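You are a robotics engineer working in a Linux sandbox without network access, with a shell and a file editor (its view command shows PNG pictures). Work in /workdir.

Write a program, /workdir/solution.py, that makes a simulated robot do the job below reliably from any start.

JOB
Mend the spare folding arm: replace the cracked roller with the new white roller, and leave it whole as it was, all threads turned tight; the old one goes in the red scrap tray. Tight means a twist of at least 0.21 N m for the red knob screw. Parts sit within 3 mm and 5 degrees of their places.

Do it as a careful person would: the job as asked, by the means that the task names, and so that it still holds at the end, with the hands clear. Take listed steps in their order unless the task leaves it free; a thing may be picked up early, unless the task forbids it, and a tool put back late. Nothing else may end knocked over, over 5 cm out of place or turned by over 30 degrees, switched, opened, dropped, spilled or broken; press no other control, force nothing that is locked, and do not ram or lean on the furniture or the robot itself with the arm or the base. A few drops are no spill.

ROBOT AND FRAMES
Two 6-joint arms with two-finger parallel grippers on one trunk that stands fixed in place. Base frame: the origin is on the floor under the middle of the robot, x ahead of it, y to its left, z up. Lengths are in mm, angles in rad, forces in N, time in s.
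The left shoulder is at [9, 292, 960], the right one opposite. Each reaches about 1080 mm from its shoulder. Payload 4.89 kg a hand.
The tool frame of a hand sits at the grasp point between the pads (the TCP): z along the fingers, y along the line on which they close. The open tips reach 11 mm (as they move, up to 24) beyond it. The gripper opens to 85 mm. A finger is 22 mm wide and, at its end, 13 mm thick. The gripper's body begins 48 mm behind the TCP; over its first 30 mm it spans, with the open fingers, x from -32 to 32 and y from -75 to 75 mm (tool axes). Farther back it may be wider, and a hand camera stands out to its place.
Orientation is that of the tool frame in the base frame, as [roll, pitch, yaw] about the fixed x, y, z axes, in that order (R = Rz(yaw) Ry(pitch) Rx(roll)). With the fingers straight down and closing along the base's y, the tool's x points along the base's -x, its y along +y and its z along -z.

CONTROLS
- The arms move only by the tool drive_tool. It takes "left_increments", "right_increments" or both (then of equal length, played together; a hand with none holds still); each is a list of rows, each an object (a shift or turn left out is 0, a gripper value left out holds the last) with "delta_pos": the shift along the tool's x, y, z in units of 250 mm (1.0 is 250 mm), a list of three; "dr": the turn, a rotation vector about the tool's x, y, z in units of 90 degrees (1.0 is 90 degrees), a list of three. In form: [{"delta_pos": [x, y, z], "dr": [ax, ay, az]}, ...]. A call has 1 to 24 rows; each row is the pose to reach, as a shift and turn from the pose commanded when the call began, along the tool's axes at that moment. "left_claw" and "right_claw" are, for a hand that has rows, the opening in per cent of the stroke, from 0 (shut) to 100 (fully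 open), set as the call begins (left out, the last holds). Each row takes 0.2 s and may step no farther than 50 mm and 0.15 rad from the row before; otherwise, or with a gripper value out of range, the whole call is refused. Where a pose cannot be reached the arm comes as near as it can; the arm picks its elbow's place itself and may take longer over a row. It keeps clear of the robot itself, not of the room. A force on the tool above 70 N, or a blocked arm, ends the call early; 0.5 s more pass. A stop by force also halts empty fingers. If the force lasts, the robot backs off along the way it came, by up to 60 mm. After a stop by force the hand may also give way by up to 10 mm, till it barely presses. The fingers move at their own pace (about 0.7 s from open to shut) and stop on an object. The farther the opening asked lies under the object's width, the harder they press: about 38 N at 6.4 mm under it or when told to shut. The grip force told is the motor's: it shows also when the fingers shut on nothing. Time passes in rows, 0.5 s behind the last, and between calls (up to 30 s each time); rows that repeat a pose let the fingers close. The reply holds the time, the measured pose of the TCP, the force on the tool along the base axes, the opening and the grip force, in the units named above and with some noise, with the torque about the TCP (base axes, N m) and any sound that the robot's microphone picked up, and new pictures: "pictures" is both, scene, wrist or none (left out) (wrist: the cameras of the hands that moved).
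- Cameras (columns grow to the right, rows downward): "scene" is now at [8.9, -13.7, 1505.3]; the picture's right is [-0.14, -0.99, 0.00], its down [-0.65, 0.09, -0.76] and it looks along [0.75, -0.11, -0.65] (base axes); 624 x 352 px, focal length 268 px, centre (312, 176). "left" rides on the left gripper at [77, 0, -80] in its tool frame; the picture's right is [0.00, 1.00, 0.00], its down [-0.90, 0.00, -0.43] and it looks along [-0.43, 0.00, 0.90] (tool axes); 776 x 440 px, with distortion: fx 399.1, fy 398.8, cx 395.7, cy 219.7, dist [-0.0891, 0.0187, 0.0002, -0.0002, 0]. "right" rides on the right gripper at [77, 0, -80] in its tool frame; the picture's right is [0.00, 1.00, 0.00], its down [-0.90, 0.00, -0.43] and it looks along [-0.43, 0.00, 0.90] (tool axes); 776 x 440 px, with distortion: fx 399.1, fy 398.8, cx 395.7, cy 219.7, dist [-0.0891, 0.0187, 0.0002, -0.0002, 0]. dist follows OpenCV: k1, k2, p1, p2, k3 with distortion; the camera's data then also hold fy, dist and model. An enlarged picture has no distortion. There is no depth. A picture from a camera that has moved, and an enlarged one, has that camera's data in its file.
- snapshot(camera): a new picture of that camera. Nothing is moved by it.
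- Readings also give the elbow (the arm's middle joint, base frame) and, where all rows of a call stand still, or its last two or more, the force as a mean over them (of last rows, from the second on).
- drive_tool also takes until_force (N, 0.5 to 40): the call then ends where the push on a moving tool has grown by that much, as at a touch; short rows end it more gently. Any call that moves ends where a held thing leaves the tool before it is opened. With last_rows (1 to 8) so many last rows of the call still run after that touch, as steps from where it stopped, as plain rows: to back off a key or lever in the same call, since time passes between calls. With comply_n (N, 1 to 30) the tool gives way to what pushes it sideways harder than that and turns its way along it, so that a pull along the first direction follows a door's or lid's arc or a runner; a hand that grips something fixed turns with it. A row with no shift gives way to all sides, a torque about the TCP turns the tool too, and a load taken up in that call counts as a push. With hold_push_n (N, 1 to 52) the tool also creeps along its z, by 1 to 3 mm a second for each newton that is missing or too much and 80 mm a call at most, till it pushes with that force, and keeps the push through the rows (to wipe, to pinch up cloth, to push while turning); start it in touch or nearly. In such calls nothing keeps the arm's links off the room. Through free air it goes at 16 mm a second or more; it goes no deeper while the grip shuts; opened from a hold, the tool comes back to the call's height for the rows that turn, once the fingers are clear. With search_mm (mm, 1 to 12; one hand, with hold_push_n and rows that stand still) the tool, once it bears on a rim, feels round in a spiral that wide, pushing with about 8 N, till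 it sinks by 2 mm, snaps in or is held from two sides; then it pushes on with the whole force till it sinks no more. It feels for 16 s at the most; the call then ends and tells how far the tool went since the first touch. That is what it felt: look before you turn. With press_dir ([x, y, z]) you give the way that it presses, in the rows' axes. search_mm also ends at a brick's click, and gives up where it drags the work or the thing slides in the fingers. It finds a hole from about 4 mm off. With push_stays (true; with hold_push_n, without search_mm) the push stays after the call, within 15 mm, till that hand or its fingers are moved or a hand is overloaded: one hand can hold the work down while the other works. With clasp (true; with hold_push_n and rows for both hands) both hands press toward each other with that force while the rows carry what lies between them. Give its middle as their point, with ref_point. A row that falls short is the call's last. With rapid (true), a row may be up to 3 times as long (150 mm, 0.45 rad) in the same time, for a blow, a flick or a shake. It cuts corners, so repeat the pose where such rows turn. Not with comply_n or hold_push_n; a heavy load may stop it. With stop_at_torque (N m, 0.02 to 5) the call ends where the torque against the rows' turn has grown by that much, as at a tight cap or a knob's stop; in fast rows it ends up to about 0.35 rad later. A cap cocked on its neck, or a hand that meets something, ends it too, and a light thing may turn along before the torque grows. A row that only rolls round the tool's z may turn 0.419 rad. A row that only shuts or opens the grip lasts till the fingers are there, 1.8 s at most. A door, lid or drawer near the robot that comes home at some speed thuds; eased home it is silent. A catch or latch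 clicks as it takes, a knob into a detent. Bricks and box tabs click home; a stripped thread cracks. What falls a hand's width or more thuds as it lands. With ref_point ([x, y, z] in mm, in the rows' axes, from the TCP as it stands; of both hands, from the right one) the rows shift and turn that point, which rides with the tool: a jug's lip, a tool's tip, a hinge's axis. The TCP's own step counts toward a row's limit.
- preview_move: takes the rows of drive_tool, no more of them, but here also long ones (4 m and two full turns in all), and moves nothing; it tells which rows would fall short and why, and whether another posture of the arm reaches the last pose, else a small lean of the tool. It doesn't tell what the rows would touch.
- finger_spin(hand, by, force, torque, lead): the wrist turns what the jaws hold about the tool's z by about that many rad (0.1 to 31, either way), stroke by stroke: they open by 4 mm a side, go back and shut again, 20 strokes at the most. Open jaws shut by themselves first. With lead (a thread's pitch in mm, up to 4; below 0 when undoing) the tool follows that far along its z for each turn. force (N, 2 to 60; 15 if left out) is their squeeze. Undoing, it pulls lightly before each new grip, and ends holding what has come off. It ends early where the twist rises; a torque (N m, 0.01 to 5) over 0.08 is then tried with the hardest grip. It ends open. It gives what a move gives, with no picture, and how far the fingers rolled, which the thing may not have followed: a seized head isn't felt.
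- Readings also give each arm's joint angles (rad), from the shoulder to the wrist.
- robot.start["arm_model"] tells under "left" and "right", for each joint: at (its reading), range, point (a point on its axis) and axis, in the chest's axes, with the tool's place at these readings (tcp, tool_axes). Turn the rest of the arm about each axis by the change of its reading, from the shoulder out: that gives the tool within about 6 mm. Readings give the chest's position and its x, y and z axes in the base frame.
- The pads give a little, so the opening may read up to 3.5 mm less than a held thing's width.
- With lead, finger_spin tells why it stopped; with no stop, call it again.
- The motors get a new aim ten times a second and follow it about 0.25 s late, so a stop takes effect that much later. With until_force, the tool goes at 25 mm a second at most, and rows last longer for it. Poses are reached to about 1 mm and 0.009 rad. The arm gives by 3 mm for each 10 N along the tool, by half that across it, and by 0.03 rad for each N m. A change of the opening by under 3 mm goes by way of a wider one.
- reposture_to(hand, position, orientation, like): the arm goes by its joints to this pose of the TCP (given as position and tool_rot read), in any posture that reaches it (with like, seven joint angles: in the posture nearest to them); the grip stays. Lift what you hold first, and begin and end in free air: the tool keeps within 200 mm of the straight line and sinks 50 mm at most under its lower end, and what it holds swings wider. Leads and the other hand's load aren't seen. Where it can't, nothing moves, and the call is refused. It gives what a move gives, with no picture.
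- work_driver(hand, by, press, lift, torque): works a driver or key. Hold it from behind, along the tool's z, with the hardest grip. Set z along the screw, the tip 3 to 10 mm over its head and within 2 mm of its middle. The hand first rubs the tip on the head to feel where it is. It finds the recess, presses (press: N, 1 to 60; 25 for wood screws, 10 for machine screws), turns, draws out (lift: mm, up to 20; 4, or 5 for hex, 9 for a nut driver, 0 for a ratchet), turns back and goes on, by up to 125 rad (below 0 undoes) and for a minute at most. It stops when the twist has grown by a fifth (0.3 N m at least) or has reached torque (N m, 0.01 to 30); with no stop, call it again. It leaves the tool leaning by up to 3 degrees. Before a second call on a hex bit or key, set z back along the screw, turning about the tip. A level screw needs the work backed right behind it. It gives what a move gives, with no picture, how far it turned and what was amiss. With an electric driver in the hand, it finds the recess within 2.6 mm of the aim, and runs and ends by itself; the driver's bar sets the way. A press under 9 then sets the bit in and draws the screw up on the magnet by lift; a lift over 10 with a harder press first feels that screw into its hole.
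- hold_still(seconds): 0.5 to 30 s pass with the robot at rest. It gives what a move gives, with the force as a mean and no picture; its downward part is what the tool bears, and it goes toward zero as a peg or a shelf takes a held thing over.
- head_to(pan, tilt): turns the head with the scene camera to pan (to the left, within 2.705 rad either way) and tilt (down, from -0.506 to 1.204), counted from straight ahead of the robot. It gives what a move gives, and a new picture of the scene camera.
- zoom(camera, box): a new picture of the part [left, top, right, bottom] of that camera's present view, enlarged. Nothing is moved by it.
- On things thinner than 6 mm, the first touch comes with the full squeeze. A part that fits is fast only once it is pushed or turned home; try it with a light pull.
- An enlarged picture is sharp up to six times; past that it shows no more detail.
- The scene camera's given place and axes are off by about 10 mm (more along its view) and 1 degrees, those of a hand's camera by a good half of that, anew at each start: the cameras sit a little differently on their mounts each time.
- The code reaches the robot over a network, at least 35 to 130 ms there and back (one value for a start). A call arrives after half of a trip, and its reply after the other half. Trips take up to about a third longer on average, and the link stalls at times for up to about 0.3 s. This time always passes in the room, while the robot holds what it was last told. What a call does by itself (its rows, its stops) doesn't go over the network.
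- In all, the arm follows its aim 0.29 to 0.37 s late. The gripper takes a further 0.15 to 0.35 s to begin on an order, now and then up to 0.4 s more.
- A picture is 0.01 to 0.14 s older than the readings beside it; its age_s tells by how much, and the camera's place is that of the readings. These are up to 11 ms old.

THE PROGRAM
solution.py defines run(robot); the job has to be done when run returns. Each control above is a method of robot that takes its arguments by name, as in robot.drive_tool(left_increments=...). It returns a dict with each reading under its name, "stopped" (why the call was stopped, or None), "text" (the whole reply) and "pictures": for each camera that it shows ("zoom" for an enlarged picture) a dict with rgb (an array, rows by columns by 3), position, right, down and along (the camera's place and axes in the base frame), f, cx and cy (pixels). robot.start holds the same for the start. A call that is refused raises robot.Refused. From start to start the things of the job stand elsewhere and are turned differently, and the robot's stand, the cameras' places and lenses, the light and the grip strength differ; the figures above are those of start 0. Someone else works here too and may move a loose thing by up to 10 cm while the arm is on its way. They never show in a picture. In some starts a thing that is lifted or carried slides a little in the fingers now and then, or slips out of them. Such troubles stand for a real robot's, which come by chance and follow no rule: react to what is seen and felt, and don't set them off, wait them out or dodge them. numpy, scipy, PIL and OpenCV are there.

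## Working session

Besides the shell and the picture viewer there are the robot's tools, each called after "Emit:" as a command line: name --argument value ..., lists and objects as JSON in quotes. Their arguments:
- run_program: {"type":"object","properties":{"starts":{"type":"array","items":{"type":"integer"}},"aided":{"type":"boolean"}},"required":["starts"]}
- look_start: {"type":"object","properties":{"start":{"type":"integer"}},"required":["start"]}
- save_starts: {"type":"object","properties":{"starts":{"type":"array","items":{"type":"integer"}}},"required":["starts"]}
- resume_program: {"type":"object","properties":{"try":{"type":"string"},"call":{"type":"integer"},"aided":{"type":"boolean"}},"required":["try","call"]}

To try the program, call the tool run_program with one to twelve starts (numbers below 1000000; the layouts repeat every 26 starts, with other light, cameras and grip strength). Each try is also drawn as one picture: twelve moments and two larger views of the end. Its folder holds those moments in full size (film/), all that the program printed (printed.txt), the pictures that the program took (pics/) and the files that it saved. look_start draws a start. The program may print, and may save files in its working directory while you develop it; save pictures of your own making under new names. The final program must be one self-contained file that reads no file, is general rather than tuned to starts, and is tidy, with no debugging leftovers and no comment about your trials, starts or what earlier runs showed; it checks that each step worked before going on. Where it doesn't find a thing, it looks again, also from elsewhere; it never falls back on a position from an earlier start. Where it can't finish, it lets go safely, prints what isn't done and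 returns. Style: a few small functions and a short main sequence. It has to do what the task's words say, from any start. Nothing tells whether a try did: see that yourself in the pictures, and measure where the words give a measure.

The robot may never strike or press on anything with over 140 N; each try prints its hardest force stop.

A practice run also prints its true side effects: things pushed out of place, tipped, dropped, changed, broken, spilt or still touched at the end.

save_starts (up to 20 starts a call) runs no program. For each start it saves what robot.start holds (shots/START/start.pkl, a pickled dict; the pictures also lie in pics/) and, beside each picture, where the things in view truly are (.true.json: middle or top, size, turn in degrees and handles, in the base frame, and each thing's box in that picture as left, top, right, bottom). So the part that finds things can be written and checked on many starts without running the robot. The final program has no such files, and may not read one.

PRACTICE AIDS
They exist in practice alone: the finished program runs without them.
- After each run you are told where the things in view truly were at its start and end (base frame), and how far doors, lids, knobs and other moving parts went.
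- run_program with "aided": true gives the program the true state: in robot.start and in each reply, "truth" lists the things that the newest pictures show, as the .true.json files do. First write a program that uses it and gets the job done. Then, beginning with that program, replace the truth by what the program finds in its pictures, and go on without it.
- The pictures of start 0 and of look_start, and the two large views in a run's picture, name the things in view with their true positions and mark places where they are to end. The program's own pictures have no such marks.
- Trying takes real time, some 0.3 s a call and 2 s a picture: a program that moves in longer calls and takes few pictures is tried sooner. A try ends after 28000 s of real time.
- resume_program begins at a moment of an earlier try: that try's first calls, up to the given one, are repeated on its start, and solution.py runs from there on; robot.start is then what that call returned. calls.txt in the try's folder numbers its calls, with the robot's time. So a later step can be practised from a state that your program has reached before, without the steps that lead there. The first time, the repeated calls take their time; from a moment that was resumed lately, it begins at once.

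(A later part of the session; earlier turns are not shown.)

```bash
cd /workdir; cat src/c_vision.py
```

```text
# ---------------------------------------------------------------- seeing

class View:
    """A picture with its camera. mount corrects the camera's given pose."""

    def __init__(self, picture, mount=np.eye(4)):
        self.rgb = np.asarray(picture['rgb'], np.float32)
        self.focal = np.array([picture['f'], picture.get('fy', picture['f'])])
        self.centre = np.array([picture['cx'], picture['cy']])
        self.dist = picture.get('dist', np.zeros(5))
        axes = np.array([picture['right'], picture['down'], picture['along']], float).T
        self.given = pose(picture['position'], Rotation.from_matrix(axes).as_rotvec())
        self.T = self.given @ mount
        logs = np.log(self.rgb[::4, ::4].reshape(-1, 3) + 8)
        r, g, b = logs.T
        wooden = (abs(r - b - 0.5) < 0.3) & (abs(r - g - 0.18) < 0.17) & (g > 4.2)
        self.tint = np.median(np.r_[logs[wooden], [(5., 4.85, 4.55)]], 0)
        self.free = np.ones(self.rgb.shape[:2], np.uint8)
        self.free[[0, -1]] = self.free[:, [0, -1]] = 0

    def hide(self, points, convex=True):
        """Leave out the part of the picture that this body covers."""
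        uv = self.project(points).clip(-9999, 9999).astype(np.int32)
        cv2.fillPoly(self.free, [cv2.convexHull(uv) if convex else uv], 0)

    def cover(self, shape, T):
        """Leave out what this thing covers."""
        if shape is PLATE:
            self.hide(apply(T, np.insert(CHEEK, 2, 0, axis=1)), False)
        else:
            self.hide(apply(T, shape.body * (1.1 if shape.radius < 30 else 1)))

    def project(self, points):
        c = (points - place(self.T)) @ self.T[:3, :3]
        x, y = np.moveaxis(c[..., :2] / np.maximum(c[..., 2:], 5), -1, 0)
        k1, k2, p1, p2, k3 = self.dist
        r = x * x + y * y
        g = 1 + r * (k1 + r * (k2 + r * k3))
        bent = [x * g + 2 * p1 * x * y + p2 * (r + 2 * x * x), y * g + p1 * (r + 2 * y * y) + 2 * p2 * x * y]
        return np.stack(bent, -1) * self.focal + self.centre

    def meet(self, point, z):
        """Where the line of sight through a point is at the height z."""
        ray = point - place(self.T)
        return place(self.T) + ray * (z - self.T[2, 3]) / ray[2]

    def sample(self, uv, image=None):
        return cv2.remap(self.rgb if image is None else image, uv.astype(np.float32), None, cv2.INTER_LINEAR)

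    def sees(self, uv):
        return self.sample(uv, self.free) > 0

    def balance(self, points):
        """Take the colour of the table's wood from these points of it, if enough are in view."""
        row, column = self.project(points)[:, ::-1].clip(0, np.subtract(self.free.shape, 1)).astype(int).T
        logs = np.log(self.rgb[row, column] + 8)[self.free[row, column] > 0]
        logs = logs[(logs[:, 1] > 4.2) & (abs(logs[:, 0] - logs[:, 2] - 0.35) < 0.45)]
        if len(logs) > 15:
            self.tint = np.median(logs, 0)

    def shows(self, colour, points):
        """How much a grid of points has this colour: 0 to 1, and nan where it is not in view."""
        uv = self.project(points)
        logs = np.log(self.sample(uv) + 8) - self.tint
        return np.where(self.sees(uv), colour(*np.moveaxis(logs, -1, 0)), np.nan)

    def agrees(self, shape, T):
        """Whether a small thing has its colour there. Large things are known by their outlines."""
        shown = self.shows(shape.colour, apply(T, shape.face)[None])
        return shape.turns in (1, 2) or np.nansum(shown) > 0.3 * np.isfinite(shown).sum()

    def trace(self, shape, T):
        """A shape's edge points in its own frame, their pixels, and the directions across the edges there."""
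        points = shape.edges(T, place(self.T))
        uv = self.project(apply(T, points))
        across = (self.project(apply(T, points + shape.along * 0.1)) - uv)[..., ::-1] * (1, -1)
        return points, uv, across / (np.linalg.norm(across, axis=-1, keepdims=True) + 1e-9)

    def match(self, shape, T, reach):
        """Edges within reach pixels of the shape's: (points, pixels, directions, weights) of those in view."""
        points, uv, across = self.trace(shape, T)
        steps = np.arange(-reach - 2, reach + 2.01, 0.25)
        line = uv[:, None] + steps[:, None] * across[:, None]
        slope = np.linalg.norm(gaussian_filter1d(self.sample(line), 3, axis=1, order=1), axis=2) * 4
        peak = (slope[:, 8:-8] >= slope[:, 7:-9]) & (slope[:, 8:-8] > slope[:, 9:-7])
        other = ((np.roll(uv, len(uv) // 2, 0) - uv) * across).sum(1)
        peak &= (abs(other[:, None]) < 0.7) | (abs(steps[8:-8]) < abs(steps[8:-8] - other[:, None]))
        worth = peak * np.sqrt(slope[:, 8:-8]) * np.exp(-0.5 * (steps[8:-8] / reach) ** 2)
        k, rows = worth.argmax(1) + 8, np.arange(len(uv))
        a, b, c = (slope[rows, k + i] for i in (-1, 0, 1))
        found = uv + across * (steps[k] + 0.125 * np.clip((c - a) / (2 * b - a - c + 1e-6), -1, 1))[:, None]
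        seen = self.sees(line).all(1) & ((abs(other) < 0.7) | (abs(other) > 2.5))
        return points[seen], found[seen], across[seen], (peak.any(1) * ramp(b, 1.5, 6))[seen]

    def misfit(self, T, match):
        points, found, across, weight = match
        return ((self.project(apply(T, points)) - found) * across).sum(1) * weight

    def quality(self, shape, T, match):
        """The share of a shape's edges that the picture shows within a pixel."""
        weight = match[3]
        good = weight * (abs(self.misfit(T, match)) < weight)
        return good.sum() / max(len(good), min(0.3 * len(shape.points), 70))


def nudged(T, step, axes=None):
    """T shifted by step[:3] and turned by step[3:] in the frame axes (by default the base's, at T)."""
    axes = pose(place(T)) if axes is None else axes
    return axes @ pose(step[..., :3], step[..., 3:]) @ inv(axes) @ T


def fit(shape, view, guess, slack, axes=None):
    """The pose near guess that lays the shape on the picture's edges, and the share of its edges found there.

    slack is how far the guess may be off: three shifts and three turns along the axes.
    """
    slack, step = np.array(slack, float), np.zeros(6)
    scale = view.focal[0] / np.linalg.norm(place(guess) - place(view.T))
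    draws = np.random.default_rng(0).uniform(-1, 1, (600, 6))
    for share in (1, 0.4, 0.15):
        tries = np.r_[[step], step + draws * slack * share]
        _, uv, across = view.trace(shape, nudged(guess, tries, axes))
        side = across * np.clip(0.25 * share * slack[:3].max() * scale, 1.5, 7)
        contrast = np.linalg.norm(view.sample(uv + side) - view.sample(uv - side), axis=2)
        score = np.where(view.sees(uv + side) & view.sees(uv - side), contrast / (contrast + 20), 0.45)
        step = tries[score.mean(1).argmax()]
    free = np.flatnonzero(slack)
    spread = np.diag(slack)[free]
    for reach in (5, 3.5, 2.5, 1.5):
        match = view.match(shape, nudged(guess, step, axes), reach)
        step = least_squares(lambda x: np.r_[view.misfit(nudged(guess, x @ spread, axes), match), 0.5 * x],
                             step[free] / slack[free], loss='soft_l1', f_scale=0.3, max_nfev=15).x @ spread
    T = nudged(guess, step, axes)
    return T, view.quality(shape, T, match)


def level_grid(centre, reach, cell, z):
    steps = np.arange(-reach, reach + cell, cell)
    x, y = np.meshgrid(centre[0] + steps, centre[1] + steps)
    return np.dstack([x, y, x * 0 + z])


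def spots(shape, view, near, reach, count):
    """Upright poses, at the height of near and within reach of it, where the shape's patch of colour shows."""
    size = shape.radius
    cell = max(size / 25, reach / 200, 1.5)
    grid = level_grid(place(near), reach + size + 10, cell, near[2, 3])
    top, foot = (view.shows(shape.colour, grid - UP * z) for z in (0, shape.sides))
    colour = np.nan_to_num(top, nan=0.3) * (0.7 + 0.3 * np.nan_to_num(foot, nan=1))
    half, rim = int((size + 8) / cell), np.ones((2 * int(6 / cell) + 1,) * 2)
    yaws = np.linspace(0, 2 * np.pi / shape.turns, 72 // shape.turns, False) if shape.turns else np.zeros(1)
    scores = []
    for yaw in yaws:
        corners = (shape.patch @ upright(UP, yaw)[:2, :2].T / cell + half) * 16
        inside = cv2.fillPoly(np.zeros((2 * half + 1,) * 2, np.float32), [corners.astype(np.int32)], 1, shift=4)
        around = cv2.dilate(inside, rim) - inside
        scores.append(cv2.filter2D(colour, -1, inside / inside.sum() - 0.9 * around / around.sum()))
    scores = np.array(scores) * (np.linalg.norm(grid - place(near), axis=2) <= reach)
    for _ in range(count):
        k, row, column = np.unravel_index(scores.argmax(), scores.shape)
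        if scores[k, row, column] < 0.2:
            return
        yield upright(grid[row, column], yaws[k])
        scores[:, np.linalg.norm(grid - grid[row, column], axis=2) < size] = 0


def upright_slack(shape, loose):
    """How far off a guess at an upright thing may be. loose frees its height and tilt too."""
    level = 3 + shape.radius / 12 + loose
    return level, level, loose, loose / 400, loose / 400, 6 / shape.radius if shape.turns else 0


def surest(matches):
    return max(matches, key=lambda match: match[1], default=(None, 0.))


def find(shape, view, guesses, loose=0.):
    """The best match of an upright thing near one of the guesses, as for fit."""
    slack = upright_slack(shape, loose)
    return surest(fit(shape, view, guess @ upright((0, 0, 0), yaw), slack) for guess in guesses for yaw in shape.guises)


def find_again(shape, view, before, loose):
    """As find, for a thing that was at the pose before and may have been moved since."""
    T, quality = fit(shape, view, before, upright_slack(shape, loose))
    if quality > 0.7 and view.agrees(shape, T):
        return T, quality
    return find(shape, view, spots(shape, view, before, 125, 2), loose)


def find_fallen(shape, view, before, near, reach):
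    """As find, for a thing that fell back to its pose before, or to within reach of near at any height."""
    firm = upright_slack(shape, 0)
    loose = np.add(firm, (3, 3, 12, 0.08, 0.08, 0))
    guesses = [(before, firm, 0.1), (near, loose, 0)]       # each with its slack, and a bonus if it is a likely one
    for z in np.arange(TABLE + shape.height, SEAT + shape.height + 11, 22):
        level = at_height(near, z)
        found = [T @ upright((0, 0, 0), yaw) for T in spots(shape, view, level, reach, 3) for yaw in shape.guises]
        guesses += [(T, loose, 0) for T in found + [level]]
        guesses += [(T, firm, 0.1) for T in found if z == TABLE + shape.height]
    matches = [(*fit(shape, view, guess, slack), bonus) for guess, slack, bonus in guesses]
    return surest((T, quality + bonus - max(0, slant(T) - 0.2)) for T, quality, bonus in matches
                  if view.agrees(shape, T) and T[2, 3] - shape.radius * slant(T) > TABLE + shape.height - 4)


def find_lying(shape, view, near, reach):
    """As find, for a ring or roller that lies on its side on the table and shows an end."""
    patches = spots(shape, view, at_height(near, TABLE + 1.5 * shape.radius), reach, 3)
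    guesses = [lying(shape, T, yaw) for T in patches for yaw in np.arange(12) * np.pi / 6]
    return surest(fit(shape, view, T, (9, 9, 0, 0, 0, 0.3)) for T in guesses if apply(inv(T), place(view.T))[2] > 35)


def triangulate(eyes, points):
    """Where the lines of sight from the eyes through the points cross, and by how much they miss that place."""
    rays = (points - eyes) / np.linalg.norm(points - eyes, axis=1, keepdims=True)
    across = 1.005 * np.eye(3) - rays[:, None] * rays[..., None]
    crossing = np.linalg.solve(across.sum(0), np.einsum('nij,nj->i', across, points))
    return crossing, np.linalg.norm(np.cross(points - crossing, rays), axis=1).max()


def find_plate(view, before):
    """As find, for the seated plate. A camera that is not yet corrected may show it too near or too far."""
    guesses = [upright(view.meet(place(sign), SEAT + z), heading(before))
               for sign in spots(PLATE, view, before, 60, 1) for z in range(-30, 31, 10)]
    return surest(fit(PLATE, view, guess, (4, 4, 7, 0.03, 0.03, 0.06)) for guess in guesses)


def calibrate(views, plates):
    """From the plate as fitted in several views: the hand camera's mount, the plate's pose, and their quality."""
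    start = upright((*place(plates[0])[:2], SEAT), heading(plates[0]))
    edges = [view.match(PLATE, T, 1.5) for view, T in zip(views, plates)]

    def adopt(x):
        mount = pose(x[:3] * 5, x[3:6] / 100)
        for view in views:
            view.T = view.given @ mount
        return mount, nudged(start, np.r_[x[6:8] * 20, 0, 0, 0, x[8] / 10])

    def misfits(x):
        plate = adopt(x)[1]
        return np.concatenate([view.misfit(plate, match) for view, match in zip(views, edges)])

    x = np.zeros(9)
    for _ in range(3):
        x = least_squares(lambda x: np.r_[x / 2, misfits(x)], x, loss='soft_l1', f_scale=0.3).x
        mount, plate = adopt(x)
        edges = [view.match(PLATE, plate, 1.5) for view in views]
    return mount, plate, np.mean([view.quality(PLATE, plate, match) for view, match in zip(views, edges)])
```

```bash
cd /workdir; cat src/d_hand.py
```

```text
# ---------------------------------------------------------------- one arm

OPENING = 14.       # the fingers open so much wider than a thing
STROKE = 2.9        # the last joint rolls this far either way
CAMERA = np.array([77., 0., -80.])      # the hand camera's rough place in the tool's frame


def tilt_and_yaw(T):
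    """A tool's orientation as a yaw, followed by a tilt (a level rotation vector)."""
    axis = np.cross(-UP, T[:3, 2])
    tilt = axis * np.arctan2(np.linalg.norm(axis), -T[2, 2]) / max(np.linalg.norm(axis), 1e-9)
    return tilt, wrap(heading(pose(turn=-tilt) @ T) - np.pi)


def fingertip(gap):
    """How far the tips reach beyond the TCP at this opening."""
    return 24 - 13.3 * (gap / 85) ** 2.8


def clearance(tool, width, points):
    """Least distance from the points to a hand that opens and shuts round something of this width."""
    side, tip = width / 2 + OPENING / 2, fingertip(width)
    local = apply(inv(tool), points[points[:, 2] > apply(tool, [(-11, 0, tip), (11, 0, tip)])[:, 2].min()])
    local[:, 1] = abs(local[:, 1])
    boxes = np.array([[(-11, width / 2, -50), (11, side + 13, tip)],          # finger
                      [(-15, width / 2 - 5, -50), (15, side + 30, tip - 36)],  # its links
                      [(-20, 0, -100), (20, 63 + side / 3.5, -35)],
                      [(-45, 0, -250), (45, 45, -48)],                        # body
                      [(40, 0, -140), (110, 40, -58)]])                       # camera
    outside = np.maximum(boxes[:, :1] - local, local - boxes[:, 1:]).clip(0)
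    return np.linalg.norm(outside, axis=2).min(initial=99)


class Hand:
    """One arm with its gripper and camera, and what it holds."""

    def __init__(self, robot, name):
        self.robot, self.name = robot, name
        self.model = {key: np.array(value, float) for key, value in robot.start['arm_model'][name].items()}
        self.chest = np.array(robot.start['chest position'], float)
        self.home = down((450, 550 if name == 'left' else -600, 1100))
        self.mount = np.eye(4)          # correction of the camera's given pose
        self.bias = np.zeros(3)         # correction that makes the tool's given place agree with the camera's
        self.sums = np.diag([0.1] * 3 + [0.003] * 3 + [0])      # normal equations of bias and the error of CAMERA
        self.load = self.held = None    # the thing in the fingers, and its pose in the tool's frame
        self.shut = False
        self.read(robot.start)

    def read(self, reply):
        turn = Rotation.from_euler('xyz', reply[self.name + '_tool_rot']).as_rotvec()
        self.T = pose(reply[self.name + '_position'] + self.bias, turn)
        self.q = np.array(reply[self.name + '_joint angles'], float)
        self.gap = reply[self.name + '_finger_gap']
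        return reply

    def chain(self, q):
        """Tool pose, and a point and direction of each joint's axis, at these joint angles."""
        R, t, points, axes = np.eye(3), self.chest, [], []
        for axis, point, angle in zip(self.model['axis'], self.model['point'], q - self.model['at']):
            points.append(R @ point + t)
            axes.append(R @ axis)
            R = R @ cv2.Rodrigues(axis * angle)[0]
            t = points[-1] - R @ point
        T = np.eye(4)
        T[:3, :3], T[:3, 3] = R @ self.model['tool_axes'].T, R @ self.model['tcp'] + t
        return T, np.array(points), np.array(axes)

    def joints(self, T, bend=0.15):
        """Joint angles for a tool pose, or None if it is out of reach with the elbow bent so much."""
        q = self.model['at'].copy()
        q[6] += wrap(tilt_and_yaw(T)[1] - tilt_and_yaw(self.chain(q)[0])[1]) * self.model['axis'][6, 2]
        for count in range(30):
            if count > 7 and q[3] <= 0.02:
                break
            tool, points, axes = self.chain(q)
            error = np.r_[(place(T) - place(tool)) / 500, rotvec(T @ inv(tool))]
            if np.linalg.norm(error) < 2e-4:
                q[6] = wrap(q[6])
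                low, high = self.model['range'].T
                return q if np.delete((q > low + 0.08) & (q < high - 0.08), 2).all() and q[3] > bend else None
            J = np.c_[np.cross(axes, place(tool) - points) / 500, axes].T
            change = J.T @ np.linalg.solve(J @ J.T + 1e-4 * np.eye(6), error)
            q += change * min(1, 0.5 / abs(change).max())
            q[3] = max(q[3], 0.02)
        return None

    def bearing(self, T):
        """The yaw that points from the arm's first joint to T."""
        x, y, _ = place(T) - self.model['point'][0] - self.chest
        return np.arctan2(y, x)

    def above(self, T):
        """T raised to carrying height, or as near to that as the arm gets; None if that is too low."""
        raised = (at_height(T, max(z, T[2, 3])) for z in TRAVEL - np.arange(0, 48, 8))
        return next((high for high in raised if self.joints(high) is not None), None)

    def reaches(self, T):
        high = None if self.joints(T) is None else self.above(T)
        return high is not None and high[2, 3] >= min(TRAVEL - 1, T[2, 3] + 26)

    def drive(self, rows, claw=None, **options):
        """Play rows (poses in the tool's present frame). True if a stop that was asked for ended them."""
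        options[self.name + '_increments'] = [
            {'delta_pos': (place(row) / 250).tolist(), 'dr': (rotvec(row) / (np.pi / 2)).tolist()} for row in rows]
        if claw is not None:
            options[self.name + '_claw'] = float(np.clip(claw / 0.85, 0, 100))
            self.shut = claw == 0
        try:
            self.reply = self.read(self.robot.drive_tool(**options))
        except self.robot.Refused as refusal:
            raise Trouble(f'a move of the {self.name} hand was refused: {refusal}') from refusal
        if self.load and self.gap < span(self.load.shape, self.held) - 9:
            lost, self.load = self.load, None
            lost.fell = self.T @ self.held
            raise Trouble(f'the {lost.shape.name} slipped out of the fingers')
        if self.reply['stopped'] and not {'until_force', 'stop_at_torque', 'search_mm'} & set(options):
            raise Trouble(f"the {self.name} hand was stopped: {self.reply['stopped']}")
        return bool(self.reply['stopped'])

    def go(self, T, claw=None, step=45., **options):
        """Straight to T, turning the way round that the last joint allows. True if a touch ended the move."""
        q = self.joints(T, 0.)
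        while True:
            (tilt0, yaw0), (tilt1, yaw1) = tilt_and_yaw(self.T), tilt_and_yaw(T)
            turn, way = wrap(yaw1 - yaw0), place(T) - place(self.T)
            if q is not None:
                by_joints = (q - self.q)[[0, 6]] @ self.model['axis'][[0, 6], 2]
                turn += 2 * np.pi * np.round((by_joints - turn) / (2 * np.pi))
            n = int(max(np.linalg.norm(way) / step, (abs(turn) + np.linalg.norm(tilt1 - tilt0)) / 0.145)) + 1
            path = [pose(place(self.T) + way * k, tilt0 + (tilt1 - tilt0) * k) @ down(UP * 0, yaw0 + turn * k)
                    for k in np.arange(1, min(n, 24) + 1) / n]
            if self.drive([inv(self.T) @ tool for tool in path], claw, **options):
                return True
            if np.linalg.norm(place(self.T) - place(T)) > np.linalg.norm(way) * max(0, 1 - 24 / n) + 15:
                raise Trouble(f'the {self.name} hand did not get where it was sent')
            if n <= 24:
                return False

    def settle(self, T, points=((0, 0, 0),), within=0.4):
        """Correct the pose until these points of the tool stand over their places at T."""
        for _ in range(5):
            self.go(T)
            if np.linalg.norm((apply(self.T, points) - apply(T, points))[:, :2], axis=1).max() < within:
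                break

    def grip(self, claw):
        self.drive([np.eye(4)] * 4, claw)

    def roll(self, to, claw, **options):
        """Set the fingers, then roll the last joint to an angle. True if a stop ended the roll."""
        by = to - self.q[6]
        n = int(abs(by) / 0.41) + 1
        return self.drive([np.eye(4)] * 4 + [pose(turn=UP * by * k) for k in np.arange(1, n + 1) / n], claw, **options)

    def rise(self):
        """Up to carrying height. Fingers that are to carry nothing open first."""
        if self.shut and not self.load:
            self.grip(self.gap + OPENING)
        high = self.above(self.T) if self.T[2, 3] < TRAVEL - 5 else None
        if high is not None:
            self.go(high)

    def travel(self, T, claw=None):
        """Up, and over to the place above T."""
        high = self.above(T)
        if high is None:
            raise Trouble(f'the {self.name} hand cannot reach far enough')
        self.rise()
        self.go(high, claw)

    def descend(self, T, short=0.):
        """Carefully down to T. What the hand meets no more than short above T is taken for the ground."""
        if apart(self.T, T) > 25:
            self.travel(T)
        if not self.go(T, step=5, until_force=8):
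            return T
        if self.T[2, 3] - T[2, 3] > short:
            raise Trouble(f'the {self.name} hand met something')
        return at_height(T, self.T[2, 3] + 1.5)

    def release(self, T):
        """Let go of the load, which then has the pose T, and rise."""
        self.load.T, self.load = T, None
        self.rise()

    def peer(self, target, yaw, lean, distance):
        """Point the camera at a target, leaning out farther if the arm is too short. False if it cannot be done."""
        for more in np.arange(0, 1, 0.15):
            tool = (down(target, self.bearing(pose(target)) + yaw * (1 - more / 2), lean + more)
                    @ pose(np.array([0.43, 0, -0.9]) * (distance + 70 * more) - CAMERA))
            if self.joints(tool, 0.3) is not None:
                self.travel(tool, 85)
                return True
        return False

    def park(self):
        if np.linalg.norm(place(self.T) - place(self.home)) > 20:
            self.travel(self.home)

    def align(self, eye):
        """Update bias: of the camera's distance from its expected place, the part that does not turn with the tool."""
        rows = np.c_[np.eye(3), self.T[:3, :3], eye - apply(self.T, CAMERA) + self.bias]
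        self.sums += rows.T @ rows
        self.bias = np.linalg.solve(self.sums[:6, :6], self.sums[:6, 6])[:3]
        self.read(self.reply)

    def look(self):
        """A picture of the hand's camera, with the fingers left out."""
        self.drive([np.eye(4)], pictures='wrist')
        view = View(self.reply['pictures'][self.name], self.mount)
        self.align(place(view.given))
        side, tip = self.gap / 2, fingertip(self.gap)
        finger = [(side + 0.5, tip + 2), (side + 14, tip + 2), (side + 36, tip - 48), (side + 0.5, -50)]
        for sign in (1, -1):
            view.hide(apply(self.T, [(x, y * sign, z) for x in (-12, 12) for y, z in finger]))
        return view

    def measure(self):
        """Find out how the load sits in the fingers. Gives how far it has moved there, or inf if that is not seen."""
        shape, view, before = self.load.shape, self.look(), self.T @ self.held
        slacks = {PLATE: (4, 1.5, 4, 0.04, 0.07, 0.02), SCREW: (5, 0.7, 4, 0, 0, 0.55)}
        slack, pads = np.array(slacks.get(shape, (5, 0.7, 4, 0.01, 0.12, 0))), self.T @ pose((0, 0, 12))
        matches = [fit(shape, view, shifted(before, -UP * sunk), slack * share, pads)
                   for sunk, share in ((0, 0.2), (0, 0.5), (0, 1), (6, 1), (12, 1))]
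        if surest(matches)[1] < 0.7:        # it may have swivelled between the pads
            slack[4] = 0.15
            matches += [fit(shape, view, nudged(before, np.r_[0, 0, 0, 0, turn, 0], pads), slack, pads)
                        for turn in np.linspace(-0.8, 0.8, 9)]
        T, quality = max(matches, key=lambda match: match[1] - 0.02 * min(5, np.linalg.norm(place(match[0] - before))))
        if quality < 0.6:
            return np.inf
        self.held = inv(self.T) @ T
        return np.linalg.norm(place(T - before)) + 10 * np.linalg.norm((T - before)[:3, 2])
```

```bash
cd /workdir; cat src/e_bench.py
```

```text
# ---------------------------------------------------------------- the bench: what stands where

class Thing:
    """A thing on the bench, with its pose T as last seen or left."""

    def __init__(self, shape, T=None):
        self.shape, self.T = shape, T
        self.host = self.seat = None    # the thing it sits in or on, and its pose there
        self.lead = 0.                  # how far it must be lifted to come free
        self.loose = 4 * (shape is PLATE)   # how unsure its height is
        self.fell = None                # after a fall, where to look for it, until it is held again

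    def sit(self, spot, T):
        self.T, self.host, self.seat, self.lead = T, spot.host, inv(spot.host.T) @ T, spot.lead
        self.loose = 4 * (self.shape is PLATE)

    def grips(self):
        """Tool poses in the thing's frame that may hold it, each with its cost. Shallow ones are a last resort."""
        plain = PLATE_GRIP if self.shape is PLATE else down(UP * GRIPS[self.shape][1])
        pivot = pose(-UP * RING.height / 2) if self.shape is RING else pose(place(plain))
        most = {SCREW: 0, RING: 0 if self.fell is None else 0.6}.get(self.shape, 1)
        leaning = [(nudged(plain, np.r_[0, 0, 0, -lean * plain[:3, 1]], pivot), 8 * abs(lean))
                   for lean in (0, 0.15, 0.3, -0.3, 0.45, -0.45, 0.6, -0.6, -0.75) if abs(lean) <= most]
        if self.shape is PLATE:
            return leaning + [(shifted(plain, UP * 10), 99)]
        return leaning + [(shifted(T, UP * 4), cost + 30) for T, cost in leaning if self.fell is not None]


class Spot:
    """Where a thing is to go: any of some poses in the frame of a host. lead is how deep it slides in there."""

    def __init__(self, host, poses, lead=0.):
        self.host, self.poses, self.lead, self.tries = host, poses, lead, 0

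    def goals(self):
        return [self.host.T @ T for T in self.poses]


def bare(view, points, radius, unseen=0.):
    """For each point, how much of the table round it shows as bare wood. A place out of view counts as unseen."""
    ring = np.insert(np.vstack([circle(radius, n=16), circle(0.75 * radius, n=12)]), 2, TABLE, axis=1)
    shown = view.shows(wood, np.array(points)[:, None] * (1, 1, 0) + ring)
    return unseen + np.nansum(shown - unseen, 1) / np.maximum(np.isfinite(shown).sum(1), len(ring) / 3)


class Bench:
    """The two hands, and what is known of the table and the things on it."""

    def __init__(self, robot):
        self.robot = robot
        self.hands = [Hand(robot, 'right'), Hand(robot, 'left')]
        self.pan = robot.start['head pan, tilt'][0]
        self.shift = np.zeros(3)        # correction of the scene camera's given place
        self.frame = Thing(None)        # the fixed part of the folding arm, with the pose of the seated plate
        self.table = Thing(None, np.eye(4))
        self.things = []
        self.wood = np.zeros((0, 3))        # points of the bare table
        self.clearings = np.zeros((0, 3))   # those with much room round them
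        self.backdrop = np.zeros((0, 3))    # points of the leaflet

    def add(self, shape, spot=None):
        self.things.append(Thing(shape))
        if spot:
            self.things[-1].sit(spot, spot.goals()[0])
        return self.things[-1]

    def use(self, hand):
        """Take the other hand out of this one's way."""
        for other in self.hands:
            if other is not hand:
                other.park()
        return hand

    def holder(self, thing):
        return next((hand for hand in self.hands if hand.load is thing), None)

    def others(self, but):
        return [thing for thing in self.things if thing is not but and thing.T is not None and not self.holder(thing)]

    def obstacles(self, but):
        return np.vstack([self.backdrop, apply(self.frame.T, BASE.body), apply(self.frame.T, FRAME.body)]
                         + [apply(thing.T, thing.shape.body) for thing in self.others(but)])

    def masked(self, view, thing, level):
        """The view without what could be taken for the thing, or hide it by standing higher than level."""
        for other in self.others(thing):
            if other.T[2, 3] > level + 3 or (other.shape.colour is thing.shape.colour and thing.shape is not PLATE):
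                view.cover(other.shape, other.T)
        for hand in self.hands:
            if hand.load:
                view.cover(hand.load.shape, hand.T @ hand.held)
        if level < TABLE + 50:
            view.cover(BASE, self.frame.T)
            view.cover(FRAME, self.frame.T)
        elif level < SEAT - 3:
            post = [(*at, z) for at in circle(8, HOLES[0, :2], n=12) for z in (level - SEAT, -1)]
            view.hide(apply(self.frame.T, post))
        view.balance(self.wood)
        return view

    def overview(self, pan=0.):
        """An enlarged picture of the table from the head, with the arms out of the way."""
        self.use(None)
        whole = self.robot.head_to(pan=float(self.pan + pan), tilt=0.72)['pictures']['scene']
        centre, half = np.array([whole['cx'], whole['cy']]), np.array([0.58, 0.327]) * whole['f']
        box = np.r_[centre - half, centre + half].astype(int).tolist()
        picture = self.robot.zoom(camera='scene', box=box)['pictures']['zoom']
        return View(dict(picture, position=picture['position'] + self.shift))

    def survey(self):
        """Find the folding arm, and correct all cameras on its plate."""
        for pan in (0, 0.45, -0.45):
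            view = self.overview(pan)
            rough, quality = find(PLATE, view, spots(PLATE, view, upright(view.meet(apply(view.T, UP), SEAT)), 380, 3))
            if quality > 0.5:
                break
        else:
            raise Trouble('the folding arm is not in sight')
        self.frame.T = rough
        for hand in self.hands[::-1]:
            retry(self.calibrate, hand)
        self.shift = place(self.frame.T) - place(rough)
        self.pan += pan

    def amid(self, points):
        """Which points lie between the things, and so are surely over the table. The floor can look like its wood."""
        bodies = [apply(self.frame.T, BASE.body)] + [apply(thing.T, thing.shape.body) for thing in self.others(None)]
        return Delaunay(np.vstack(bodies)[:, :2]).find_simplex(points[..., :2]) >= 0

    def chart(self):
        """Note where the table is bare, and where the leaflet leans behind the folding arm."""
        view, grid = self.overview(), level_grid(place(self.frame.T), 500, 10, TABLE)
        patches = cv2.connectedComponents(cv2.erode(np.uint8(view.shows(wood, grid) > 0.7), np.ones((3, 3))))[1]
        self.wood = grid[np.isin(patches, patches[self.amid(grid)]) & (patches > 0)][::3]
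        self.clearings = self.wood[bare(view, self.wood, 45) > 0.85]
        paper = np.uint8(self.masked(view, None, TABLE).shows(white, grid) > 0.5)
        paper = cv2.morphologyEx(paper, cv2.MORPH_OPEN, np.ones((3, 3)))
        rim = grid[(paper > cv2.erode(paper, np.ones((3, 3)))) & (grid[..., 0] > self.frame.T[0, 3] + 100)]
        self.backdrop = np.vstack([rim + (0.4 * h - 20, 0, h) for h in range(10, 260, 20)])

    def calibrate(self, hand):
        """Look at the plate from several sides; this corrects the hand's camera and the frame's pose."""
        views, seen, plate = [], [], self.frame.T
        for yaw, lean, distance, side in ((0, 0, 250, -50), (0, -0.3, 190, 0), (1.2, 0, 190, 0), (0.6, 0.35, 200, 30),
                                          (-0.4, 0.4, 210, -60), (-1.2, 0, 190, 0)):
            if not self.use(hand).peer(apply(plate, (0, side, 0)), yaw, lean, distance):
                continue
            view = hand.look()
            for hole in HOLES:
                view.cover(SCREW, plate @ pose(hole + UP * 20))
            T, quality = find_plate(view, plate)
            if quality > 0.6:
                views.append(view)
                seen.append(T)
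                plate = upright((*place(T)[:2], SEAT), heading(T))
        if len(views) >= 3:
            mount, plate, quality = calibrate(views, seen)
            if quality > 0.7:
                hand.mount, self.frame.T = mount, plate
                return
        raise Trouble(f'the {hand.name} camera did not show the plate well')

    def sweep(self):
        """Pictures of the whole table: from the head, then from above with each empty hand."""
        for pan in (0, 0.35, -0.35):
            yield self.overview(pan)
        for x, y in ((100, 100), (100, 350), (-100, 350), (-100, 50), (-100, -250), (0, -450), (100, -200)):
            hand = self.hands[y > 0]
            if not hand.load and self.use(hand).peer(place(self.frame.T) + (x, y, 0), 0, 0, 330):
                yield hand.look()

    def search(self, thing):
        """Look for a thing all over the table. The place where it has just been missed counts for less."""
        shape, z = thing.shape, TABLE + thing.shape.height
        for view in self.sweep():
            guesses = spots(shape, self.masked(view, thing, z), at_height(self.frame.T, z), 520, 20)
            matches = (find(shape, view, [T], 10 * (shape.turns == 2)) for T in guesses
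                       if bare(view, [place(T)], shape.radius + 25)[0] > 0.15)
            T, quality = surest((T, quality - 0.12 * (thing.T is not None and apart(T, thing.T) < 30))
                                for T, quality in matches)
            if quality > 0.8:
                thing.T = upright(view.meet(place(T), z), heading(T))
                return
        if shape in GRIPS:
            thing.fell = thing.T        # it may have toppled
        raise Trouble(f'the {shape.name} is nowhere to be seen')

    def locate(self, thing, hand):
        """Take a close look at a thing, from elsewhere too if need be. Trouble if it has moved far."""
        shape, before, start = thing.shape, thing.T, None
        for offset in ((0, 0, 0), (-110, 0, 60), (-40, 130, 60), (-40, -130, 60), (-150, 0, 200)):
            if any(offset):
                hand.rise()
                offset = np.multiply(offset, (not hand.load, 1, 1))     # a load stays over the table
                start = hand.T if start is None else start
                if hand.joints(shifted(start, offset)) is None:
                    continue
                hand.go(shifted(start, offset))
            view = self.masked(hand.look(), thing, before[2, 3])
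            T, quality = find_again(shape, view, before, thing.loose)
            if quality > 0.6:
                whole = 2 * np.pi / max(shape.turns, 1)
                thing.T = T @ upright((0, 0, 0), whole * np.round(wrap(heading(before) - heading(T)) / whole))
                break
        else:
            self.search(thing)
        for guest in self.others(thing):
            if guest.host is thing:
                guest.T = thing.T @ guest.seat
        if apart(thing.T, before) > 20:
            raise Trouble(f'the {shape.name} is not where it was')

    def inspect(self, thing):
        """Go and look at a thing from above."""
        hand = self.use(self.hands[int(thing.T[1, 3] > 0)])
        hand.peer(place(thing.T), 0, 0, 220)
        self.locate(thing, hand)

    def review(self, *things):
        """Look again at all that stands on the table at or near these things."""
        for other in self.others(None):
            near = any(apart(other.T, thing.T) < other.shape.radius + 60 for thing in things)
            if near and other.host in (None, self.table) and other.fell is None:
                with suppress(Trouble):
                    self.inspect(other)

    def close_looks(self, thing, T):
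        """Pictures from several sides of a thing that is at about T."""
        point = np.r_[middle(thing.shape, T)[:2], 780]
        for yaw, lean, distance in ((0, -0.2, 240), (1.2, -0.1, 210), (-1.2, -0.1, 210), (0, 0.3, 300),
                                    (0.6, -0.4, 300), (2, -0.2, 240)):
            hand = self.use(self.hands[int(point[1] > 0)])
            if hand.peer(point, yaw, lean, distance):
                yield hand.look()

    def sighting(self, thing, view, near, reach):
        """The best match in a picture of a thing that has fallen, standing or lying."""
        shape, near = thing.shape, near if slant(near) < 1 else upright(place(near))
        match = find_fallen(shape, self.masked(view, thing, SEAT + 40), thing.T, near, reach)
        if shape.turns:
            return match
        return surest([match, find_lying(shape, self.masked(view, thing, TABLE), near, reach)])

    def confirm(self, thing, guess):
        """The pose of a fallen thing near guess on which two close looks agree, or None."""
        seen = []
        for view in self.close_looks(thing, guess):
            T, quality = self.sighting(thing, view, guess, 70)
            if quality > 0.7:
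                for other, other_quality, eye in seen:
                    middles = np.array([middle(thing.shape, T), middle(thing.shape, other)])
                    point, miss = triangulate(np.array([place(view.T), eye]), middles)
                    if miss < 1.5 and abs(middles - point).max() < 12 and abs(slant(T) - slant(other)) < 0.4:
                        T = T if quality > other_quality else other
                        return shifted(T, point - middle(thing.shape, T))
                seen.append((T, quality, place(view.T)))
        return None

    def recover(self, thing):
        """Look for a thing that has fallen: near where it fell, then all over the table. True if it is found."""
        shape, wrong = thing.shape, []
        for view in chain(islice(self.close_looks(thing, thing.fell), 3), self.sweep()):
            for T in wrong:
                view.cover(shape, T)
            guess, quality = self.sighting(thing, view, thing.fell, 450)
            if quality > 0.6:
                T = self.confirm(thing, guess)
                if T is not None:
                    break
                wrong.append(guess)
        else:
            return False
        if np.linalg.norm(place(T) - place(thing.T)) > 4:
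            thing.host = None
        thing.T, thing.fell, thing.loose = T, T, 4 * (shape is PLATE or slant(T) > 0.001)
        return True

    def swing(self, hand, tool):
        """Turn the long plate as it is to be at tool: over the table, and clear of the leaflet."""
        ends = [at_height(T, TRAVEL) for T in (hand.T, tool)]
        leaflet = cKDTree(np.vstack([self.backdrop[self.backdrop[:, 2] > TRAVEL - 40, :2], (9999, 0)]))
        points = np.vstack([np.linspace(*map(place, ends), 9), self.clearings + UP * (TRAVEL - TABLE)])
        points = points[leaflet.query(points[:, :2])[0] > 215]
        for point in sorted(points, key=lambda p: sum(np.linalg.norm(p - place(T)) for T in ends)):
            stops = [shifted(T, point - place(T)) for T in ends]
            swept = np.vstack([apply(T @ hand.held, PLATE.points) + k * (point - place(T))
                               for T in ends for k in np.arange(1, 9) / 8])
            if leaflet.query(swept[:, :2])[0].min() > 20 and all(hand.joints(T) is not None for T in stops):
                for T in stops:
                    hand.travel(T)
                return

    def free_spot(self, thing):
        """Places on the bare table, clear of everything and near the roller's post, that the working hand reaches."""
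        hand, post = self.holder(thing) or self.hands[0], apply(self.frame.T, HOLES[0])
        points = self.clearings[cKDTree(self.obstacles(thing)[:, :2]).query(self.clearings[:, :2])[0] > 58]
        cost = np.linalg.norm(points - post + (100, 0, 0), axis=1) + 60 * ~self.amid(points)
        places = (upright(point + UP * thing.shape.height) for point in points[cost.argsort()])
        in_reach = (T for T in places if hand.reaches(down(place(T), hand.bearing(T))))
        return Spot(self.table, list(islice(in_reach, 0, 24, 2)))

    def check_bare(self, T, hand):
        """See from close by that nothing has come to stand at this place of the table. A place is tried only once."""
        self.clearings = self.clearings[np.linalg.norm((self.clearings - place(T))[:, :2], axis=1) > 35]
        view = hand.look()
        view.cover(hand.load.shape, hand.T @ hand.held)
        view.balance(self.wood)
        if bare(view, [place(T)], 25, unseen=1.)[0] < 0.6:
            raise Trouble('the place on the table is not free')

    def best(self, hand, thing, held, goals):
        """The best tool pose within reach that has the thing, so held, at one of the goals: (cost, pose or None)."""
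        points, options = self.obstacles(thing), []
        give = UP * 2 * (hand.load is thing)    # a load may be let go so much above its goal
        for rank, goal in enumerate(goals):
            near = points[np.linalg.norm(points - place(goal), axis=1) < 320]
            room = 50
            if thing.shape is PLATE and goal is not thing.T:
                high = near[near[:, 2] > goal[2, 3] - 4.5, :2]
                room = cKDTree(apply(goal, PLATE.body[PLATE.body[:, 2] == -6])[:, :2]).query(high)[0].min(initial=room)
            for yaw in np.arange(1 if thing.shape is PLATE or slant(goal) > 1 else 24) * np.pi / 12:
                tool = goal @ upright((0, 0, 0), yaw) @ inv(held)
                gap = min(20, clearance(shifted(tool, give), span(thing.shape, held), near))
                if gap > 1 and room > 4:
                    turn = abs(wrap(tilt_and_yaw(tool)[1] - hand.bearing(tool)))
                    options.append((turn + 30 / gap + 100 / room - 3.5 + 0.1 * rank, tool))
        options.sort(key=lambda option: option[0])
        return next((option for option in options if hand.reaches(option[1])), (np.inf, None))

    def route(self, thing, spot):
        """How to move a thing to a spot: (hand, its pose in the tool's frame, tool pose to grip it), or Nones."""
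        least, route = np.inf, (None, None, None)
        for hold, extra in thing.grips():
            for rank, hand in enumerate(self.hands):
                if least > extra + rank:
                    cost, grip = self.best(hand, thing, inv(hold), [thing.T])
                    cost += extra + rank + (0 if grip is None else self.best(hand, thing, inv(hold), spot.goals())[0])
                    if cost < least:
                        least, route = cost, (hand, inv(hold), grip)
        return route
```

```bash
cd /workdir; cat src/f_job.py
```

```text
# ---------------------------------------------------------------- handling

def retry(step, *arguments, times=12):
    """Do a step, again and again if it runs into trouble."""
    for left in range(times - 1, -1, -1):
        try:
            return step(*arguments)
        except Trouble as trouble:
            if not left:
                raise
            print(f'{trouble}; trying again')


def aim(shape, tool, held, goal):
    """The tool pose that has a thing, so held, at goal. For a round thing it keeps the yaw of tool."""
    return (goal if shape is PLATE else upright(place(goal), heading(tool @ held))) @ inv(held)


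def approach(bench, thing, spot):
    """Bring the open fingers round a thing, with a hand and grip that also suit the spot it goes to."""
    hand, held, grip = bench.route(thing, spot)
    if hand is None:
        bench.review(thing, spot.host)
        raise Trouble(f'no hand can move the {thing.shape.name}')
    width, over = GRIPS[thing.shape]
    bench.use(hand).travel(grip, width + OPENING)
    for height in (30, 0):
        if height and thing.host and thing.host.shape is BLOCK:
            bench.locate(thing.host, hand)
        if thing.fell is None or thing.shape is PLATE:      # a fallen thing has just been found
            bench.locate(thing, hand)
            grip = aim(thing.shape, grip, held, thing.T)
        end = hand.descend(shifted(grip, UP * height), 0 if height else fingertip(width) - over - 4)
    hand.settle(end)
    return hand


def seize(hand, thing):
    """Shut the fingers on a thing."""
    hand.grip(0)
    width = span(thing.shape, inv(hand.T) @ thing.T)
    if abs(hand.gap - width) > 4:
        hand.grip(width + OPENING)
        raise Trouble(f'the fingers missed the {thing.shape.name}')
    hand.load, hand.held, thing.fell = thing, inv(hand.T) @ thing.T, None


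def lift(hand, lead):
    """Draw the load slowly out of where it sits."""
    thing, top = hand.load, hand.T[2, 3] + lead + 6
    for _ in range(4):
        if not hand.go(at_height(hand.T, top), step=4, until_force=14):
            return hand.rise()
    hand.release(hand.T @ hand.held)
    raise Trouble(f'the {thing.shape.name} does not come free')


def pick(bench, thing, spot):
    """Take a thing up, unless a hand has it already. A screw in its post is turned out. Gives the hand."""
    hand = bench.holder(thing)
    if hand is None:
        hand = approach(bench, thing, spot)
        (turn_out if thing.shape is SCREW and thing.host is bench.frame else seize)(hand, thing)
        lift(hand, thing.lead if thing.host else max(thing.lead, spot.lead))
    return hand


def carry(bench, hand, spot):
    """Take the load over the spot, and see how it is held and that the spot is still there. Gives the load's goal."""
    shape = hand.load.shape
    spot.tries += 1
    for look in (True, False):
        tool = bench.best(hand, hand.load, hand.held, spot.goals())[1]
        if tool is None:
            raise Trouble(f'there is no room for the {shape.name}')
        if shape is PLATE and np.linalg.norm(rotvec(inv(hand.T) @ tool)) > 0.3:
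            bench.swing(hand, tool)
        bench.use(hand).travel(tool)
        goal = tool @ hand.held
        if look:
            moved = hand.measure()
            if spot.host is bench.table:
                bench.check_bare(goal, hand)
            elif moved == np.inf:
                raise Trouble(f'the {shape.name} does not sit right in the fingers')
            elif spot.host.shape and (shape is not PLATE or spot.tries > 1):      # the plate hides what is under it
                bench.locate(spot.host, hand)
    return goal


def lower(hand, goal, lead):
    """Lower the load until it bears at its goal, pressing and feeling for the way in where it is caught."""
    shape = hand.load.shape
    tool = aim(shape, hand.T, hand.held, goal)
    points = apply(hand.held, HOLES if shape is PLATE else [-UP * shape.height])
    hand.descend(shifted(tool, UP * (lead + 12)))
    for height in (lead + 12, lead + 4):
        hand.settle(shifted(tool, UP * height), points)
    for feel in ({}, {'search_mm': 4}, {'search_mm': 6}, None):
        touched = hand.go(at_height(hand.T, tool[2, 3] - 8), step=2.5, until_force=5)
        if touched and -6 < hand.T[2, 3] - tool[2, 3] < (6 if not lead else 1.5 if feel == {} else 2.5):
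            return
        if feel is None or not lead or hand.T[2, 3] < tool[2, 3] or hand.measure() > 3:
            break
        hand.drive([np.eye(4)] * 6, hold_push_n=10, press_dir=(-hand.T[2, :3]).tolist(), **feel)
    hand.go(at_height(hand.T, tool[2, 3] + lead + 12), step=4)
    raise Trouble(f'the {shape.name} does not go home')


def put(bench, hand, spot):
    """Set the load down at the spot, let go, and see that it stands there."""
    thing, goal = hand.load, carry(bench, hand, spot)
    lower(hand, goal, spot.lead)
    thing.sit(spot, goal)
    hand.release(goal)
    bench.locate(thing, hand)
    points = HOLES if thing.shape is PLATE else np.zeros((1, 3))
    if spot.host is bench.frame and abs(apply(thing.T, points) - apply(goal, points)).max() > 3:
        raise Trouble(f'the {thing.shape.name} does not sit in its place')


def move(bench, thing, spot=None):
    """Move a thing to a spot (by default a free place on the table).

    A ring or roller goes by way of the table if no one grip will do, or if the present grip keeps failing.
    """
    if spot and not thing.shape.turns:
        if spot.tries % 4 == 3 if bench.holder(thing) else bench.route(thing, spot)[0] is None:
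            move(bench, thing)
    spot = spot or bench.free_spot(thing)
    if spot.host.shape is REST and not bench.holder(thing):
        bench.inspect(spot.host)
    put(bench, pick(bench, thing, spot), spot)


def shift_lying(bench, thing, hold, goals):
    """Take a lying ring or roller to one of the goals. hold is the tool's pose at its middle. False if no hand can."""
    centre = pose(-UP * thing.shape.height / 2)
    held, ends = inv(centre @ hold), [thing.T, thing.T @ centre @ pose(turn=(np.pi, 0, 0)) @ inv(centre)]
    for hand in bench.hands:
        grip = bench.best(hand, thing, held, ends)[1]
        tool = None if grip is None else bench.best(hand, thing, held, goals)[1]
        if tool is not None:
            bench.use(hand).travel(grip, span(thing.shape, held) + OPENING)
            hand.descend(grip, 5)
            thing.T = grip @ held
            seize(hand, thing)
            hand.travel(tool)
            hand.descend(shifted(tool, -UP * 4), 18)
            thing.fell = tool @ held
            hand.release(tool @ held)
            return True
    return False


def stand_up(bench, thing):
    """Stand a lying ring or roller on a free place by tilting the hand.

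    If something is in the way of that grip, take it by its ends instead, and lay it down in the open.
    """
    shape, places = thing.shape, bench.free_spot(thing).goals()
    laid = [lying(shape, T, yaw) for T in places for yaw in (-np.pi / 2, np.pi / 2)]
    ends = pose(turn=(0, -np.pi / 2, 0)) @ upright(UP * (shape.radius - fingertip(shape.height)), np.pi / 2)
    ways = [(down((0, 0, 0), 0, -1.1) @ pose(UP * (shape.radius - 28) / 0.89), places)]
    ways += [(ends @ pose((x, 0, -12)), laid) for x in (0, 5, -5, 10, -10, 14, -14)]
    if not any(shift_lying(bench, thing, *way) for way in ways):
        bench.review(thing)
        raise Trouble(f'no hand can stand the {shape.name} up')


def let_go(bench, hand):
    """Put down what the hand still holds, on a free place or else on what is under it, and take the hand away."""
    for _ in range(3):
        with suppress(Trouble):
            if hand.load:
                put(bench, hand, bench.free_spot(hand.load))
    with suppress(Trouble):
        if hand.load and hand.go(at_height(hand.T, TABLE + 10), step=5, until_force=5):
            hand.release(hand.T @ hand.held)
    with suppress(Trouble):
        hand.park()


# ---------------------------------------------------------------- screws

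def regrip(hand, screw, wrist):
    """Open, roll the wrist back, and centre the fingers on the knob again."""
    hand.load = None
    hand.roll(wrist, GRIPS[SCREW][0] + OPENING)
    hand.settle(down(place(screw.T) + UP * GRIPS[SCREW][1], tilt_and_yaw(hand.T)[1]), within=0.6)


def held_fast(hand):
    """Try the screw in the fingers with a light pull."""
    start = hand.T
    fast = hand.go(shifted(start, UP * 8), step=2, until_force=4)
    if fast:
        hand.go(start)
    return fast


def turn_out(hand, screw):
    """Undo a screw, stroke by stroke, until it is free in the fingers."""
    free = SEAT + KNOB + THREAD
    for _ in range(12):
        regrip(hand, screw, STROKE)
        hand.roll(-STROKE, 0)
        screw.T = at_height(screw.T, min(screw.T[2, 3] + STROKE / np.pi, free))
        if screw.T[2, 3] > free - 0.6 and not held_fast(hand):
            hand.load, hand.held = screw, inv(down(UP * GRIPS[SCREW][1]))
            return
    raise Trouble('a screw does not come out')


def start_thread(bench, screw, spot):
    """Set a screw in its post and give it its first stroke, round its own axis. Gives the hand."""
    hand = pick(bench, screw, spot)
    goal = carry(bench, hand, spot)
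    hand.roll(-STROKE, 0)
    lower(hand, goal, spot.lead)
    start, axis = hand.T, pose(place(hand.T @ hand.held))
    for turn in np.arange(1, 5) * STROKE / 2:
        hand.go(nudged(start, -np.r_[UP * (1 + turn / (2 * np.pi)), UP * turn], axis), stop_at_torque=0.15)
    if not held_fast(hand):
        raise Trouble('the thread did not take')
    screw.sit(spot, shifted(goal, -UP * STROKE / np.pi))
    return hand


def screw_in(bench, screw, spot):
    """Turn a screw into its post until the knob bears on the plate, and then tight. The thread's pitch is 1 mm."""
    hand = start_thread(bench, screw, spot)
    for _ in range(10):
        regrip(hand, screw, -STROKE)
        stiff = hand.roll(STROKE, 0, stop_at_torque=0.15)
        screw.T = at_height(screw.T, max(SEAT + KNOB, screw.T[2, 3] - (hand.q[6] + STROKE) / (2 * np.pi)))
        if stiff and screw.T[2, 3] < SEAT + KNOB + 0.6:
            break
    else:
        raise Trouble('a screw does not go all the way in')
    reply = hand.read(hand.robot.finger_spin(hand=hand.name, by=3, torque=TIGHT, lead=1))
    hand.rise()
    if 'torque' not in (reply['stopped'] or ''):
        raise Trouble('a screw did not get tight')


# ---------------------------------------------------------------- the job

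def plan(bench):
    """Find the things. Gives the steps of the job, each as (name, function, thing, spot)."""
    bench.survey()
    frame = bench.frame

    def post(hole, height, lead):
        return Spot(frame, [pose(HOLES[hole] + UP * height)], lead)

    seat, collar, axle = Spot(frame, [np.eye(4)], 5), post(0, -7, 18), post(0, -19, 58)
    plate, ring, old = bench.add(PLATE, seat), bench.add(RING, collar), bench.add(OLD, axle)
    screws = [bench.add(SCREW, post(hole, KNOB, 7)) for hole in range(3)]
    bench.add(BUSH, Spot(frame, [pose(BUSH_PLACE)]))        # never moved, and not to be taken for the ring
    block, tray, rest, new = (bench.add(shape) for shape in (BLOCK, TRAY, REST, NEW))
    for thing in (block, tray, rest, new):
        bench.search(thing)
    bench.chart()
    parking = Spot(block, [pose((x, 0, KNOB)) for x in (-55, 55, 0)], 14)
    rails = Spot(rest, [upright((x, 0, 6), yaw + flip) @ pose((-PLATE_GRIP[0, 3], -BALANCE[1], 0))
                        for x in (0, -20, 20) for yaw in (0, -0.35, 0.35) for flip in (-np.pi / 2, np.pi / 2)])
    scrap = Spot(tray, [pose((x, y, 4)) for x, y in ((0, 0), (-20, 0), (20, 0), (0, -15), (0, 15))])
    return ([(f'take out screw {n + 1}', move, screws[n], parking) for n in range(3)]
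            + [('take off the plate', move, plate, rails), ('take off the ring', move, ring, None),
               ('scrap the cracked roller', move, old, scrap), ('fit the white roller', move, new, axle),
               ('fit the ring', move, ring, collar), ('fit the plate', move, plate, seat)]
            + [(f'tighten screw {n + 1}', screw_in, screws[n], post(n, KNOB + THREAD, 7)) for n in range(3)])


def attempt(bench, step, thing, spot):
    """Do a step of the job. A thing that has fallen is first found again, and stood up if it lies."""
    if thing.fell is not None and not bench.holder(thing):
        if not any(bench.recover(thing) for _ in range(3)):
            raise Lost(f'the {thing.shape.name} is lost')
        if slant(thing.T) > 1:
            stand_up(bench, thing)
            raise Trouble(f'the {thing.shape.name} had toppled')
        if spot is None and thing.T[2, 3] < TABLE + thing.shape.height + 4:
            return      # it was only to go on the table
    step(bench, thing, spot)


def run(robot):
    bench, steps = Bench(robot), [('the whole job',)]
    try:
        steps = plan(bench)
        while steps:
            retry(attempt, bench, *steps[0][1:])
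            steps.pop(0)
        print('The folding arm is mended.')
    except (Trouble, Lost, robot.Refused) as trouble:
        print(f'Stopped: {trouble}. Not done:', ', '.join(step[0] for step in steps))
    for hand in sorted(bench.hands, key=lambda hand: hand.load is None):
        let_go(bench, hand)
```

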